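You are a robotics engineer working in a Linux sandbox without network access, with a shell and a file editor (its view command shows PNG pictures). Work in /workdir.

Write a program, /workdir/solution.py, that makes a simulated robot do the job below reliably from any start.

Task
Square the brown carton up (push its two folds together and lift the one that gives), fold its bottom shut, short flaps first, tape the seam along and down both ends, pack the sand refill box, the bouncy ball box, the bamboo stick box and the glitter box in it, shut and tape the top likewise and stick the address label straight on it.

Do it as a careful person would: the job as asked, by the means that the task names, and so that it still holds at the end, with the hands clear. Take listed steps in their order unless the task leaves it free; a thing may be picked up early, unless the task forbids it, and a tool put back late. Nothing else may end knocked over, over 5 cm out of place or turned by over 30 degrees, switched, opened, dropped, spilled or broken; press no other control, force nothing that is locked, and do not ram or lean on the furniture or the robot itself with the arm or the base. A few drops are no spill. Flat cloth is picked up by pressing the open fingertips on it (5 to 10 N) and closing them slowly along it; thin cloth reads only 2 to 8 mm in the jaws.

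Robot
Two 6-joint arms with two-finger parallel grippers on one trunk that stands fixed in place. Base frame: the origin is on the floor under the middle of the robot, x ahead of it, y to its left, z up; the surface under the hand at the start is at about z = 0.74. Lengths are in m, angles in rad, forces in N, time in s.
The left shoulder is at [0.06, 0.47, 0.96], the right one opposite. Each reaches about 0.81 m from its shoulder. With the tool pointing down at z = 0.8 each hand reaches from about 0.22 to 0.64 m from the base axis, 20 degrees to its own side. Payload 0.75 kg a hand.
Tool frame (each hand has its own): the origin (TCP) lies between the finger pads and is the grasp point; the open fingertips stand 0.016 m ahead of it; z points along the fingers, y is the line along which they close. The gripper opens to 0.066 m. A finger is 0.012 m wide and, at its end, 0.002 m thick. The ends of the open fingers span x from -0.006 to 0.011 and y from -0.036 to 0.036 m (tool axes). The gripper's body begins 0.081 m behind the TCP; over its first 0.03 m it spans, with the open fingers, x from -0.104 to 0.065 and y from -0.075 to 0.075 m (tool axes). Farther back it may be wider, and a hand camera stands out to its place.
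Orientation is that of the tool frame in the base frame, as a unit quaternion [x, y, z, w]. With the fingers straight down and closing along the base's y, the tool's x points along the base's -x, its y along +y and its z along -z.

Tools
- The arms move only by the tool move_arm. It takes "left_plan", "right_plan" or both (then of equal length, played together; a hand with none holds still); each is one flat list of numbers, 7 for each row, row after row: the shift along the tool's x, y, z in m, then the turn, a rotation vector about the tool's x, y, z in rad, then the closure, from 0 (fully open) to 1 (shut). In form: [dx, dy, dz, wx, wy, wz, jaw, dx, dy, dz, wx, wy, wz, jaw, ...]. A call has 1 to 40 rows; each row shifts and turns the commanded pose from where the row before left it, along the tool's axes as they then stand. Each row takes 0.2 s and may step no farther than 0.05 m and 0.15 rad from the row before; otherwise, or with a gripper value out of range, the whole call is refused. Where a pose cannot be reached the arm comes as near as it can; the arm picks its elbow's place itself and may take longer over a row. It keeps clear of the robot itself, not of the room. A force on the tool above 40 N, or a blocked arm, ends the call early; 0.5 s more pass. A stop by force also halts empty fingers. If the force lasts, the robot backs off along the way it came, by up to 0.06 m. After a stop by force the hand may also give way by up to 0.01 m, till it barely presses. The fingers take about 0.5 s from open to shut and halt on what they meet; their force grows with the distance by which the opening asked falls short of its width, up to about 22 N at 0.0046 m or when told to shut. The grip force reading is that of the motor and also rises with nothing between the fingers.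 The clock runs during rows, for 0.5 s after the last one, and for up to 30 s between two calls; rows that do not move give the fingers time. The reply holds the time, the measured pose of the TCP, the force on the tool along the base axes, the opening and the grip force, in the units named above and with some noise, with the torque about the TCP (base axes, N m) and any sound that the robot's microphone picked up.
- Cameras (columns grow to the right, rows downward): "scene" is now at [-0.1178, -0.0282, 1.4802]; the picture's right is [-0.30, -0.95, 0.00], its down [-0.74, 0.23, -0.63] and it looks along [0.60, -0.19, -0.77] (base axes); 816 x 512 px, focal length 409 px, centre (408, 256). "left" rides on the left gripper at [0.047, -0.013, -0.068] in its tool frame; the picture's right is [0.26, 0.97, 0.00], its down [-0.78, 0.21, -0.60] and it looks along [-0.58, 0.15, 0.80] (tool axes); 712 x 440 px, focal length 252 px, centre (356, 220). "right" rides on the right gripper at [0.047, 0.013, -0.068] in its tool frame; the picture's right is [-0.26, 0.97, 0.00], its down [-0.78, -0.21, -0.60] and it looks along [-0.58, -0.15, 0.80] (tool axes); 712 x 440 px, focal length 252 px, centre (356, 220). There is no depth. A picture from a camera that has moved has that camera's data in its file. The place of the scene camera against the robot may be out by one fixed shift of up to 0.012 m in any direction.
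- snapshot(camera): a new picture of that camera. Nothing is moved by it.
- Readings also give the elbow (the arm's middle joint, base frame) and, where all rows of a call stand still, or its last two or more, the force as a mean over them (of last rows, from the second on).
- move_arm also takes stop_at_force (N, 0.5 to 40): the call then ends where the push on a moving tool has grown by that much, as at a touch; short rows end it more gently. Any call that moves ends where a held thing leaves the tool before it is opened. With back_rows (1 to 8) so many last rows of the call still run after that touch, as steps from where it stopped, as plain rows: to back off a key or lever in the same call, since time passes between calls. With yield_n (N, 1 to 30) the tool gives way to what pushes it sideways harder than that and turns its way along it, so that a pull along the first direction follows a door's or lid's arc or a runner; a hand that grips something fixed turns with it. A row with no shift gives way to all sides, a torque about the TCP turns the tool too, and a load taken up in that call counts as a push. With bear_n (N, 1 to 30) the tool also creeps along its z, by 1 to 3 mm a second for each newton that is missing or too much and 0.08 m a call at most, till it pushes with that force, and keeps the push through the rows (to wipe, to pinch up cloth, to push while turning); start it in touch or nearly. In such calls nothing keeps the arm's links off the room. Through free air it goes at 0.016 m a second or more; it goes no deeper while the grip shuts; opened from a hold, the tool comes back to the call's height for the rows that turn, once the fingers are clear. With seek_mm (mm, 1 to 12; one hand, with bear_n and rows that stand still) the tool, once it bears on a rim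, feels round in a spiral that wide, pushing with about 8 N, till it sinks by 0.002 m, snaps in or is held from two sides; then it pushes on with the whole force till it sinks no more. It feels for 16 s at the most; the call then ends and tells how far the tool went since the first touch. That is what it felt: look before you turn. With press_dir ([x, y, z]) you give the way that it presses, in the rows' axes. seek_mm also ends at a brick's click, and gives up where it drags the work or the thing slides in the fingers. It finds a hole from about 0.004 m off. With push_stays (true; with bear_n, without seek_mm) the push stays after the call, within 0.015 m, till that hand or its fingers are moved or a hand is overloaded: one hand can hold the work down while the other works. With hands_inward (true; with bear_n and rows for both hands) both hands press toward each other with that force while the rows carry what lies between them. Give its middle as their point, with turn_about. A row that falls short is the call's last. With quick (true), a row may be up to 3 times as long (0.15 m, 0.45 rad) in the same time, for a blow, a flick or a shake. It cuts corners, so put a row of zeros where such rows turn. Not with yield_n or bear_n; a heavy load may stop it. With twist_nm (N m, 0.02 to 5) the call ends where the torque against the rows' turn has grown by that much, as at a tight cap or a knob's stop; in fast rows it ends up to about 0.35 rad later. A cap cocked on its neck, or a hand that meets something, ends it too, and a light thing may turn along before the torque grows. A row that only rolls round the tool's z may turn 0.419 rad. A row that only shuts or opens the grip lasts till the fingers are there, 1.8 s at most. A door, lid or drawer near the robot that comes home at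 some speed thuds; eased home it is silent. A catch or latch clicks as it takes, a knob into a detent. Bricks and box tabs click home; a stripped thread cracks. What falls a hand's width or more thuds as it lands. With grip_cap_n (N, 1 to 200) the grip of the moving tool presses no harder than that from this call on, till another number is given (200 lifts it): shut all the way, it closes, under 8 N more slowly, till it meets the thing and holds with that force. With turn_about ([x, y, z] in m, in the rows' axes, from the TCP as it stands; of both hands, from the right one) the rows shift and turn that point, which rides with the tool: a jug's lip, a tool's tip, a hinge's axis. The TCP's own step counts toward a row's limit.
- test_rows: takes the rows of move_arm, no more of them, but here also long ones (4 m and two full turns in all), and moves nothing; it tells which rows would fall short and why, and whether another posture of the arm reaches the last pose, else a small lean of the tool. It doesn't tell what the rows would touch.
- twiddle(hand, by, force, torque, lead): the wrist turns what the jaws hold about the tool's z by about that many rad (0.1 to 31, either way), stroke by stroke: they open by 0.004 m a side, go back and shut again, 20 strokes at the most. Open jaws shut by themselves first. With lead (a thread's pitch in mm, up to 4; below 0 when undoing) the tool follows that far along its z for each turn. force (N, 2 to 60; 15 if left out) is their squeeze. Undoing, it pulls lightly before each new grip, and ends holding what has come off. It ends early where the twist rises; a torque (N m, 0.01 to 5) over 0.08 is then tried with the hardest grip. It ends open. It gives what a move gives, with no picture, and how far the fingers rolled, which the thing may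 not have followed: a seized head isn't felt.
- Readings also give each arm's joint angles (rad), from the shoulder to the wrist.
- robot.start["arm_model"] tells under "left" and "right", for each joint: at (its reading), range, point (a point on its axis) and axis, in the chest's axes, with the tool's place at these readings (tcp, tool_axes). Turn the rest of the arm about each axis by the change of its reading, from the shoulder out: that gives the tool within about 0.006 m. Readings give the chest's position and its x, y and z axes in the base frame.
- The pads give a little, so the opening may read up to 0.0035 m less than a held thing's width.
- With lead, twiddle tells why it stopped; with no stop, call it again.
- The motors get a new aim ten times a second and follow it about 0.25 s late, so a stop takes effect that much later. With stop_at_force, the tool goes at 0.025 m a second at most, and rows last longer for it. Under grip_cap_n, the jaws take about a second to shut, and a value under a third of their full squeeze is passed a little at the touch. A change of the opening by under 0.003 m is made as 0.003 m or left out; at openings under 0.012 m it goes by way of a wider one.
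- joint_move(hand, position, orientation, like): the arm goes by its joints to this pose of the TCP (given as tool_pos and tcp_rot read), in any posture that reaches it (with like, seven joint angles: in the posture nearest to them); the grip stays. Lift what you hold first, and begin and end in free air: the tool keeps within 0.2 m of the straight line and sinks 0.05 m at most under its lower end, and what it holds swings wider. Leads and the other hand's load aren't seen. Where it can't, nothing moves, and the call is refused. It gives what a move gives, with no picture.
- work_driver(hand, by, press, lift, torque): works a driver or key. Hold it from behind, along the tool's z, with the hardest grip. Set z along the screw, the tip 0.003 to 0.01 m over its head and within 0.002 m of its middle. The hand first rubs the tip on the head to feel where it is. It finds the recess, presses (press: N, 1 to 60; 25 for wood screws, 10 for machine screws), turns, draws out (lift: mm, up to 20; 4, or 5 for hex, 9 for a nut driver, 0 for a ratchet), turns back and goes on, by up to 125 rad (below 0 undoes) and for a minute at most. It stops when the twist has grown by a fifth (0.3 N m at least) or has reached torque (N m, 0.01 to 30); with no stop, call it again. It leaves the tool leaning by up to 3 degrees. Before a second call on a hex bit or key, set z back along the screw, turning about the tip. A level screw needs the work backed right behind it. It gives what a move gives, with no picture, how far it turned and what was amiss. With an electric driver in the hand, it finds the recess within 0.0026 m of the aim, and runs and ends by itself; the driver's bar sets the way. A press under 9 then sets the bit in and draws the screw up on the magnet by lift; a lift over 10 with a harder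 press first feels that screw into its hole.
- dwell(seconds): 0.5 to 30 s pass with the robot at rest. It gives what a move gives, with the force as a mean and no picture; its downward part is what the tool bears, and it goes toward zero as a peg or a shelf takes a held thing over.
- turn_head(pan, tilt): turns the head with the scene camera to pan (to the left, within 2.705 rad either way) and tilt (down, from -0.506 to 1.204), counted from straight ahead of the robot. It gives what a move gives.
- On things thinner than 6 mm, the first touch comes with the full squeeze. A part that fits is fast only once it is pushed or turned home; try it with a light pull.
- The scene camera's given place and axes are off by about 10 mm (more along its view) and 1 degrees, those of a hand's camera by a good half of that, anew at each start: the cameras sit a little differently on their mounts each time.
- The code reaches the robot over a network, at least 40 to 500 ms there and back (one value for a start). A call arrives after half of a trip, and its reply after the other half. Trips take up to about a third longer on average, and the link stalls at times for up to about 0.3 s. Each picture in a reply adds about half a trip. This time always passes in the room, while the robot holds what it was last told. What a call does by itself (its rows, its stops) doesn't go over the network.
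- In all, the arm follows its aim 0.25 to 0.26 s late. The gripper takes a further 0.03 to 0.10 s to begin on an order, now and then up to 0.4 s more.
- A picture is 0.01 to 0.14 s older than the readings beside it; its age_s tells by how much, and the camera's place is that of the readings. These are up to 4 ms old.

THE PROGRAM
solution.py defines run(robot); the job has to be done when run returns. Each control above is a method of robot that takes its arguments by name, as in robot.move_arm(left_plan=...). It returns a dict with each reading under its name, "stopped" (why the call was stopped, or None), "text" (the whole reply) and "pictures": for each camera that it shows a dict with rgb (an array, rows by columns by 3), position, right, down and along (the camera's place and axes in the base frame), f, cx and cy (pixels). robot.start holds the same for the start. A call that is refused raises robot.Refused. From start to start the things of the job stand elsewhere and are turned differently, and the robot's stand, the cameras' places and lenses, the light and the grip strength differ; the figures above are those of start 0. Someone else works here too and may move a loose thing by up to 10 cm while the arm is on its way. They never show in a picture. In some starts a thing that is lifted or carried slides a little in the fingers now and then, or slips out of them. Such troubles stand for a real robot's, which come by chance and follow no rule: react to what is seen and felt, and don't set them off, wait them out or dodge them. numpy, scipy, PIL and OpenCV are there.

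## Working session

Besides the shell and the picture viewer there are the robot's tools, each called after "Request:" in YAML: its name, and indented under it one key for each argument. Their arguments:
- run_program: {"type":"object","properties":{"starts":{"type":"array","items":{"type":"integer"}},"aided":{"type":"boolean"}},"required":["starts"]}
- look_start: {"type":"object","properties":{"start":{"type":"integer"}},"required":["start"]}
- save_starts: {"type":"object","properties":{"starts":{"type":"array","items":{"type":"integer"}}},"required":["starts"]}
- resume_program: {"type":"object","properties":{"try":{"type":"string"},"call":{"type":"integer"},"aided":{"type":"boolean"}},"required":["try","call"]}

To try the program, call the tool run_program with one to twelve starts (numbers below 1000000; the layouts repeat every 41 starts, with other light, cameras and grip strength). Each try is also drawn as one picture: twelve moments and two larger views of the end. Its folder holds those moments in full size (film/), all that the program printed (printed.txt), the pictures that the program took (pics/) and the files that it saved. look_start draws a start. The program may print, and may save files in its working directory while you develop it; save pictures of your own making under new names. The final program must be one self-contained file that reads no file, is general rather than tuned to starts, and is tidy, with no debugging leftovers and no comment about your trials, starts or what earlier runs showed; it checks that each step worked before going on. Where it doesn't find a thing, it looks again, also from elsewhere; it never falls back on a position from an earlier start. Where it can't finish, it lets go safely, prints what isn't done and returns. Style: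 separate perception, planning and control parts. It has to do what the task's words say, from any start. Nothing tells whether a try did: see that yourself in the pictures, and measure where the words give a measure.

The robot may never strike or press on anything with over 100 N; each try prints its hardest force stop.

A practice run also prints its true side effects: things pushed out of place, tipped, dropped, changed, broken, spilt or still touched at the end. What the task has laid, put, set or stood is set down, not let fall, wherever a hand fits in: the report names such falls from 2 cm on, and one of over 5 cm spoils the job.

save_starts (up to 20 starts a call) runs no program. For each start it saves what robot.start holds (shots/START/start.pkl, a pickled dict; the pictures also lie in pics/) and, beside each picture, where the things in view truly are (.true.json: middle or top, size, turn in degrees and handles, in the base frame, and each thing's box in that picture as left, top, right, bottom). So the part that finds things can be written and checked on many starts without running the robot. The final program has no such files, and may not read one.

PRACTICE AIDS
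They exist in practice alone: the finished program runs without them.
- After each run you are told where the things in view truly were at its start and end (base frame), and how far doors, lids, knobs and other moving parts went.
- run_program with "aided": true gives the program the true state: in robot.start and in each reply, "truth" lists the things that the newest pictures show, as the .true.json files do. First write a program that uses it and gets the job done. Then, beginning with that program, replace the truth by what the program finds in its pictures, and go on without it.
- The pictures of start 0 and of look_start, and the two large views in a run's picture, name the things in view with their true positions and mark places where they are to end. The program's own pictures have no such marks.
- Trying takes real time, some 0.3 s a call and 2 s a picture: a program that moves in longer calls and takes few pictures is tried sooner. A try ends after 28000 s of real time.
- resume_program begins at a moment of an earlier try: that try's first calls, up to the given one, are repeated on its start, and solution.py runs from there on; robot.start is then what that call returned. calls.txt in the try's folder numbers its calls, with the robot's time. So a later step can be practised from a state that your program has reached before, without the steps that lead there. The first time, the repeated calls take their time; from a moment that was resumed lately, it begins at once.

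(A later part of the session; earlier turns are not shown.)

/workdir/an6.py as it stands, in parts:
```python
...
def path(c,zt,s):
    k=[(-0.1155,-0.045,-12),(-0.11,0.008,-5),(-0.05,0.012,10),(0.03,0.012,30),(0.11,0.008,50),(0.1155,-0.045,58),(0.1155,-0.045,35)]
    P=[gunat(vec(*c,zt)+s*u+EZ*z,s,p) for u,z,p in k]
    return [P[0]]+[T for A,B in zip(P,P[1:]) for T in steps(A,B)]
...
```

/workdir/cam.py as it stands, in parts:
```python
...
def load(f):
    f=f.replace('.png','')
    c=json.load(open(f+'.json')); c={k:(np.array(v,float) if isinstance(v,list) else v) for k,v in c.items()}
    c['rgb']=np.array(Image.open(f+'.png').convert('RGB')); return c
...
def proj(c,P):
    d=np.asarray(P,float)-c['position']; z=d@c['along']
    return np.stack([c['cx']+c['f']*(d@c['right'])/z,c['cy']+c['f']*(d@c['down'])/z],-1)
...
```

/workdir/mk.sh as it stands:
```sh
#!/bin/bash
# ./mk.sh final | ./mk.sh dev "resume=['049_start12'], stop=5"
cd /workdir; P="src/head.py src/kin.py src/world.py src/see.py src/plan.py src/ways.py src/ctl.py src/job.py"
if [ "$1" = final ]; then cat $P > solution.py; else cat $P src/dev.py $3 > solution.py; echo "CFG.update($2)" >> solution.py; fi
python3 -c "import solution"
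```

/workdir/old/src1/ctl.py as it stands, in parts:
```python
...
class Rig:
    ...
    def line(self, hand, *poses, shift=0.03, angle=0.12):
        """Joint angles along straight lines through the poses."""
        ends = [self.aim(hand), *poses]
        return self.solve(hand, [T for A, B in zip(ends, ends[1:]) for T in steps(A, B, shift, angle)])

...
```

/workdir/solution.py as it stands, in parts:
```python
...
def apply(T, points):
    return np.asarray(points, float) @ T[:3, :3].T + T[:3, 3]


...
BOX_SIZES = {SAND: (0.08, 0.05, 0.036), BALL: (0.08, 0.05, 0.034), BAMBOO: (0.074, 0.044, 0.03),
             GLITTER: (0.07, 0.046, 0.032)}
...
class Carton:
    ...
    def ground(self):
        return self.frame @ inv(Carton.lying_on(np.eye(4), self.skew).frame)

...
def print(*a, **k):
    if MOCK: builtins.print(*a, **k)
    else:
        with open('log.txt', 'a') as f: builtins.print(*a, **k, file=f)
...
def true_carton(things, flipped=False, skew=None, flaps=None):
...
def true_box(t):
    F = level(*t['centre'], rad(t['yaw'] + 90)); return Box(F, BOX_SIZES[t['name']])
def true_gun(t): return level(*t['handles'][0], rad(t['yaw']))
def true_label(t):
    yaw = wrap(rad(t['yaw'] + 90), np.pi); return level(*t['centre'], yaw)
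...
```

View /tmp/a.png

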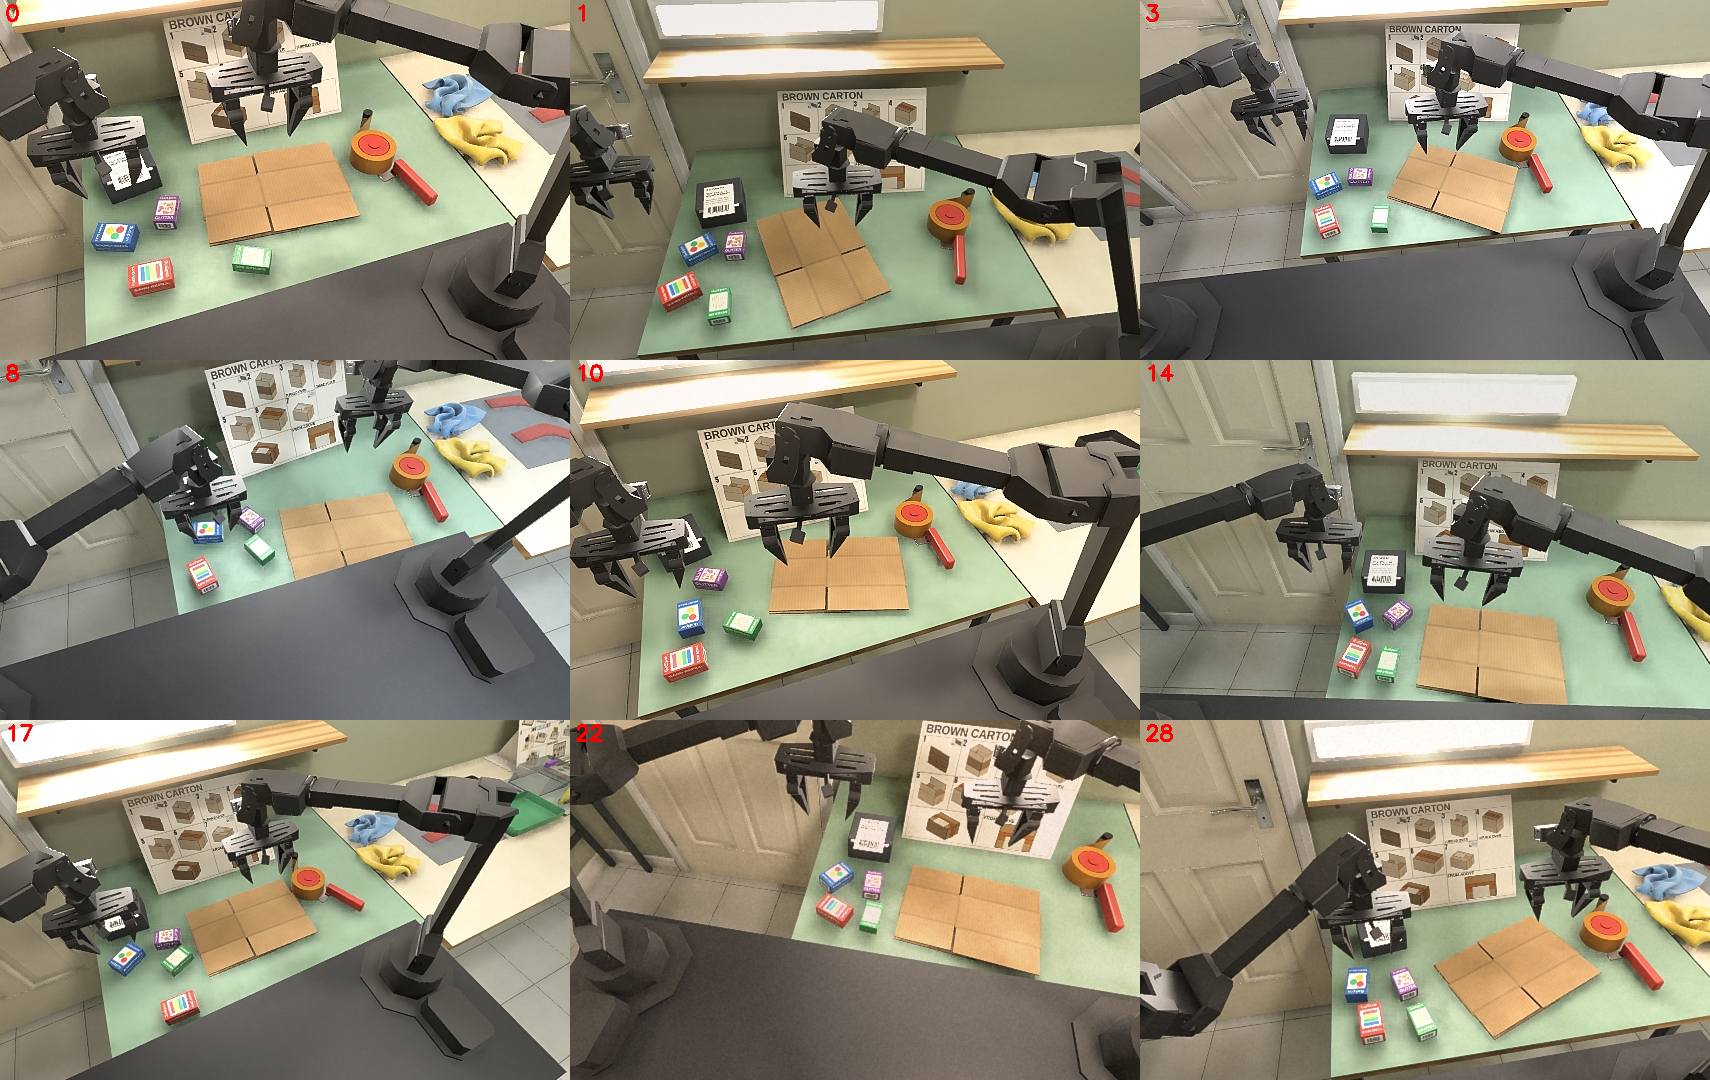

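```bash
cd /workdir; ./mk.sh dev ""; cat > c1.py <<'E'
import json,numpy as np,cv2
from solution import *
from cam import load,proj
import matplotlib
E
python3 c1.py 2>&1 | tail -1; cat > c1.py <<'E'
import json,numpy as np,cv2
from solution import *
from cam import load,proj
from builtins import print
S={}
def add(k,c,P):
    uv=proj(c,P); ok=(uv[:,0]>2)&(uv[:,0]<c['rgb'].shape[1]-3)&(uv[:,1]>2)&(uv[:,1]<c['rgb'].shape[0]-3)
    p=c['L'][uv[ok,1].astype(int),uv[ok,0].astype(int)]
    if len(p)>10: S.setdefault(k,[]).append(p)
rng=np.random.default_rng(0)
for n in range(31):
    T={t['name']:t for c in ('scene','left','right') for t in json.load(open(f'shots/{n}/pics/000_{c}.true.json'))['things']}
    for cam in ('scene','left','right'):
        c=load(f'shots/{n}/pics/000_{cam}.png'); f=np.log(cv2.GaussianBlur(c['rgb'].astype(np.float32),(0,0),0.8)+6); c['L']=np.dstack([f[...,0]-f[...,1],f[...,2]-f[...,1],f.max(2)])
        g=true_carton(T.values()).ground(); U=rng.uniform(-1,1,(400,3))
        add('carton',c,apply(g,U*(0.09,0.14,0)+(0,-0.07,0.007)))
        add('table',c,apply(g,U*(0.03,0.01,0)+(0,-0.28,0)))
        if cam=='scene':
            add('stand',c,U*(0.08,0.2,0)+(0.05,0,0.833))
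            for b in BOX_SIZES:
                if b in T: B=true_box(T[b]); add(b,c,apply(B.frame,U*B.size/2))
            if 'red tape gun' in T:
                G=true_gun(T['red tape gun']); add('handle',c,apply(G,U*(0.04,0.004,0.004))); a=U[:,0]*np.pi; add('roll',c,apply(G,np.c_[0.135+0.043*np.cos(a),0.0215+0.043*np.sin(a),0.026+0*a]))
            add('label',c,apply(true_label(T['address label']),U*(0.04,0.025,0)))
im=np.full((900,900,3),255,np.uint8); col=dict(carton=(40,110,170),table=(120,220,120),stand=(80,80,80),handle=(0,0,160),roll=(0,140,255),label=(200,200,0)); col.update(zip(BOX_SIZES,((80,80,255),(255,0,0),(0,110,0),(200,0,160))))
for k,L in S.items():
    if k in BOX_SIZES:
        M=[]
        for p in L:
            r=np.hypot(p[:,0],p[:,1]); M.append(np.median(p[r>np.percentile(r,60)],axis=0))
        M=np.array(M)
    else: M=np.array([np.median(p,axis=0) for p in L])
    print(k.ljust(18),len(M),'a',np.percentile(M[:,0],(3,20,50,80,97)).round(2),'b',np.percentile(M[:,1],(3,20,50,80,97)).round(2),'v',np.exp(np.percentile(M[:,2],(3,50,97))).round())
    for p in np.vstack(L)[::3]: cv2.circle(im,(int(400+p[0]*300),int(350-p[1]*300)),1,col[k],-1)
for v in np.arange(-1.5,1.6,0.5): cv2.line(im,(int(400+v*300),0),(int(400+v*300),900),(0,0,0) if v==0 else (200,200,200)); cv2.line(im,(0,int(350-v*300)),(900,int(350-v*300)),(0,0,0) if v==0 else (200,200,200))
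cv2.imwrite('/tmp/a.png',im)
E
python3 c1.py
```

```text
ModuleNotFoundError: No module named 'matplotlib'
carton             93 a [0.14 0.17 0.2  0.22 0.26] b [-0.41 -0.37 -0.35 -0.31 -0.28] v [177. 218. 254.]
table              63 a [-0.2  -0.16 -0.13 -0.04  0.15] b [-0.29 -0.22 -0.17 -0.13 -0.04] v [ 61. 197. 250.]
stand              31 a [-0.04 -0.02  0.01  0.03  0.07] b [-0.08 -0.05 -0.02  0.    0.03] v [ 83. 102. 118.]
sand refill box    31 a [0.23 0.31 0.44 0.54 0.66] b [-0.22 -0.15 -0.11 -0.07 -0.04] v [144. 222. 241.]
bouncy ball box    31 a [-0.33 -0.3  -0.23 -0.2  -0.15] b [-0.14  0.01  0.21  0.28  0.31] v [120. 186. 233.]
bamboo stick box   31 a [-0.37 -0.32 -0.26 -0.21 -0.19] b [-0.36 -0.32 -0.25 -0.19 -0.14] v [105. 197. 238.]
glitter box        31 a [-0.18  0.09  0.17  0.24  0.27] b [-0.18 -0.1   0.16  0.21  0.32] v [132. 166. 213.]
label              31 a [-0.02 -0.    0.01  0.03  0.06] b [-0.07 -0.05 -0.03 -0.01 -0.  ] v [ 65. 193. 257.]
handle             5 a [-0.14 -0.14  0.19  0.85  0.9 ] b [-0.23 -0.19 -0.17 -0.15 -0.15] v [154. 179. 231.]
roll               5 a [-0.12 -0.02  0.36  0.39  0.4 ] b [-0.66 -0.34 -0.21 -0.19 -0.18] v [181. 199. 225.]
```

View /tmp/a.png

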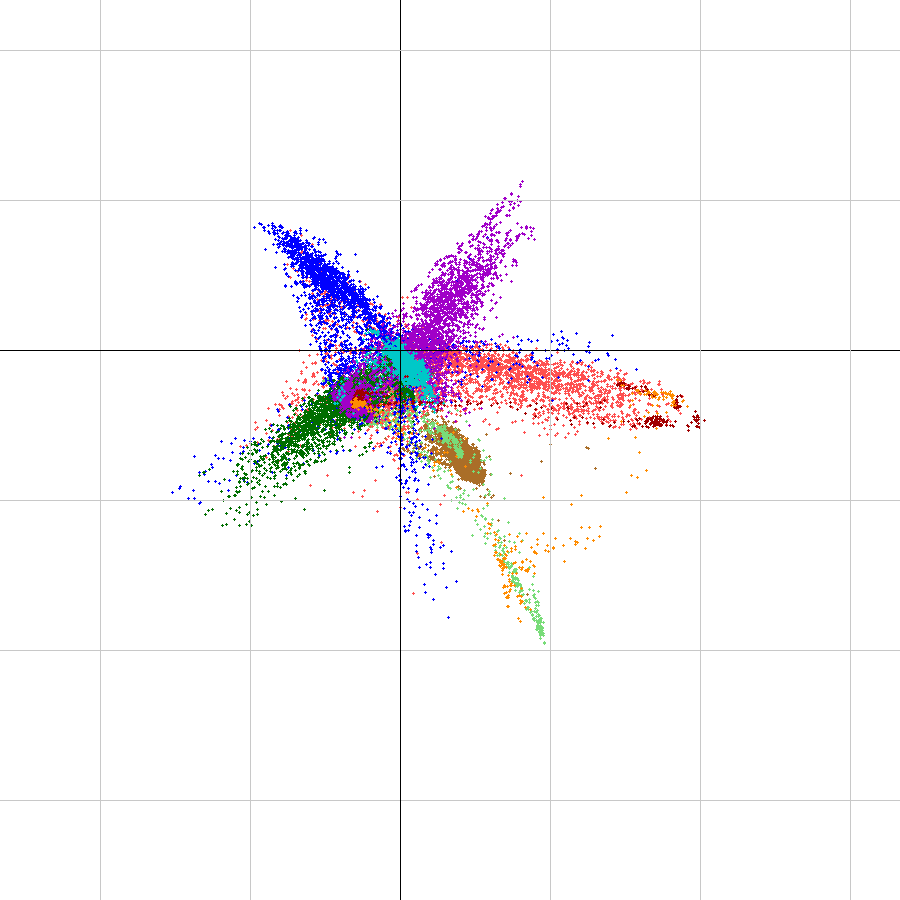

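```bash
cd /workdir; cat > data.py <<'E'
import pickle,glob,os,numpy as np,cv2,solution
def looks(r):
    L=[]; f=open(f'runs/{r}/looks.pkl','rb')
    while True:
        try: L.append(pickle.load(f))
        except EOFError: break
    files=[p for p in sorted(glob.glob(f'runs/{r}/pics/*.png')) if not os.path.basename(p).startswith('000')]
    files=files[len(files)-len(L):]
    for l,p in zip(L,files): l['file']=p; assert l['camera'] in p,(l['camera'],p)
    return L
def rgb(l): return cv2.imread(l['file'])[...,::-1].copy()
E
python3 - <<'E'
from data import *
ims=[]
for r in ('050_start12','051_start12','055_start12'):
    L=[l for l in looks(r) if 'carton' in l['tag'] and l['camera']=='scene']; print(r,len(L),[(l['step'],l['n']) for l in L])
    for l in L:
        if l['step'] in (9,) and len(ims)%2: continue
        im=cv2.imread(l['file'])[90:310,290:560].copy(); cv2.putText(im,f"{r[:3]} {l['step']} {l['n']}",(3,14),0,0.5,(0,0,255),1); ims.append(im)
ims=ims[-30:]; ims+=[ims[0]*0]*(-len(ims)%6)
cv2.imwrite('/tmp/a.png',np.vstack([np.hstack(ims[i:i+6]) for i in range(0,len(ims),6)]))
E
```

```text
050_start12 9 [(2, 66), (2, 79), (2, 88), (2, 92), (2, 101), (3, 105), (3, 114), (4, 119), (4, 133)]
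051_start12 29 [(2, 66), (2, 79), (2, 88), (2, 92), (2, 101), (2, 105), (2, 114), (3, 124), (3, 141), (4, 145), (4, 154), (5, 158), (5, 176), (6, 190), (6, 218), (7, 223), (7, 241), (8, 245), (8, 258), (9, 275), (9, 291), (9, 307), (9, 324), (10, 329), (10, 346), (11, 350), (11, 359), (12, 363), (12, 381)]
055_start12 18 [(8, 245), (8, 258), (8, 262), (8, 275), (9, 294), (9, 311), (9, 329), (9, 346), (10, 350), (10, 360), (11, 364), (11, 373), (12, 377), (12, 396), (13, 411), (13, 439), (14, 460), (14, 481)]
```

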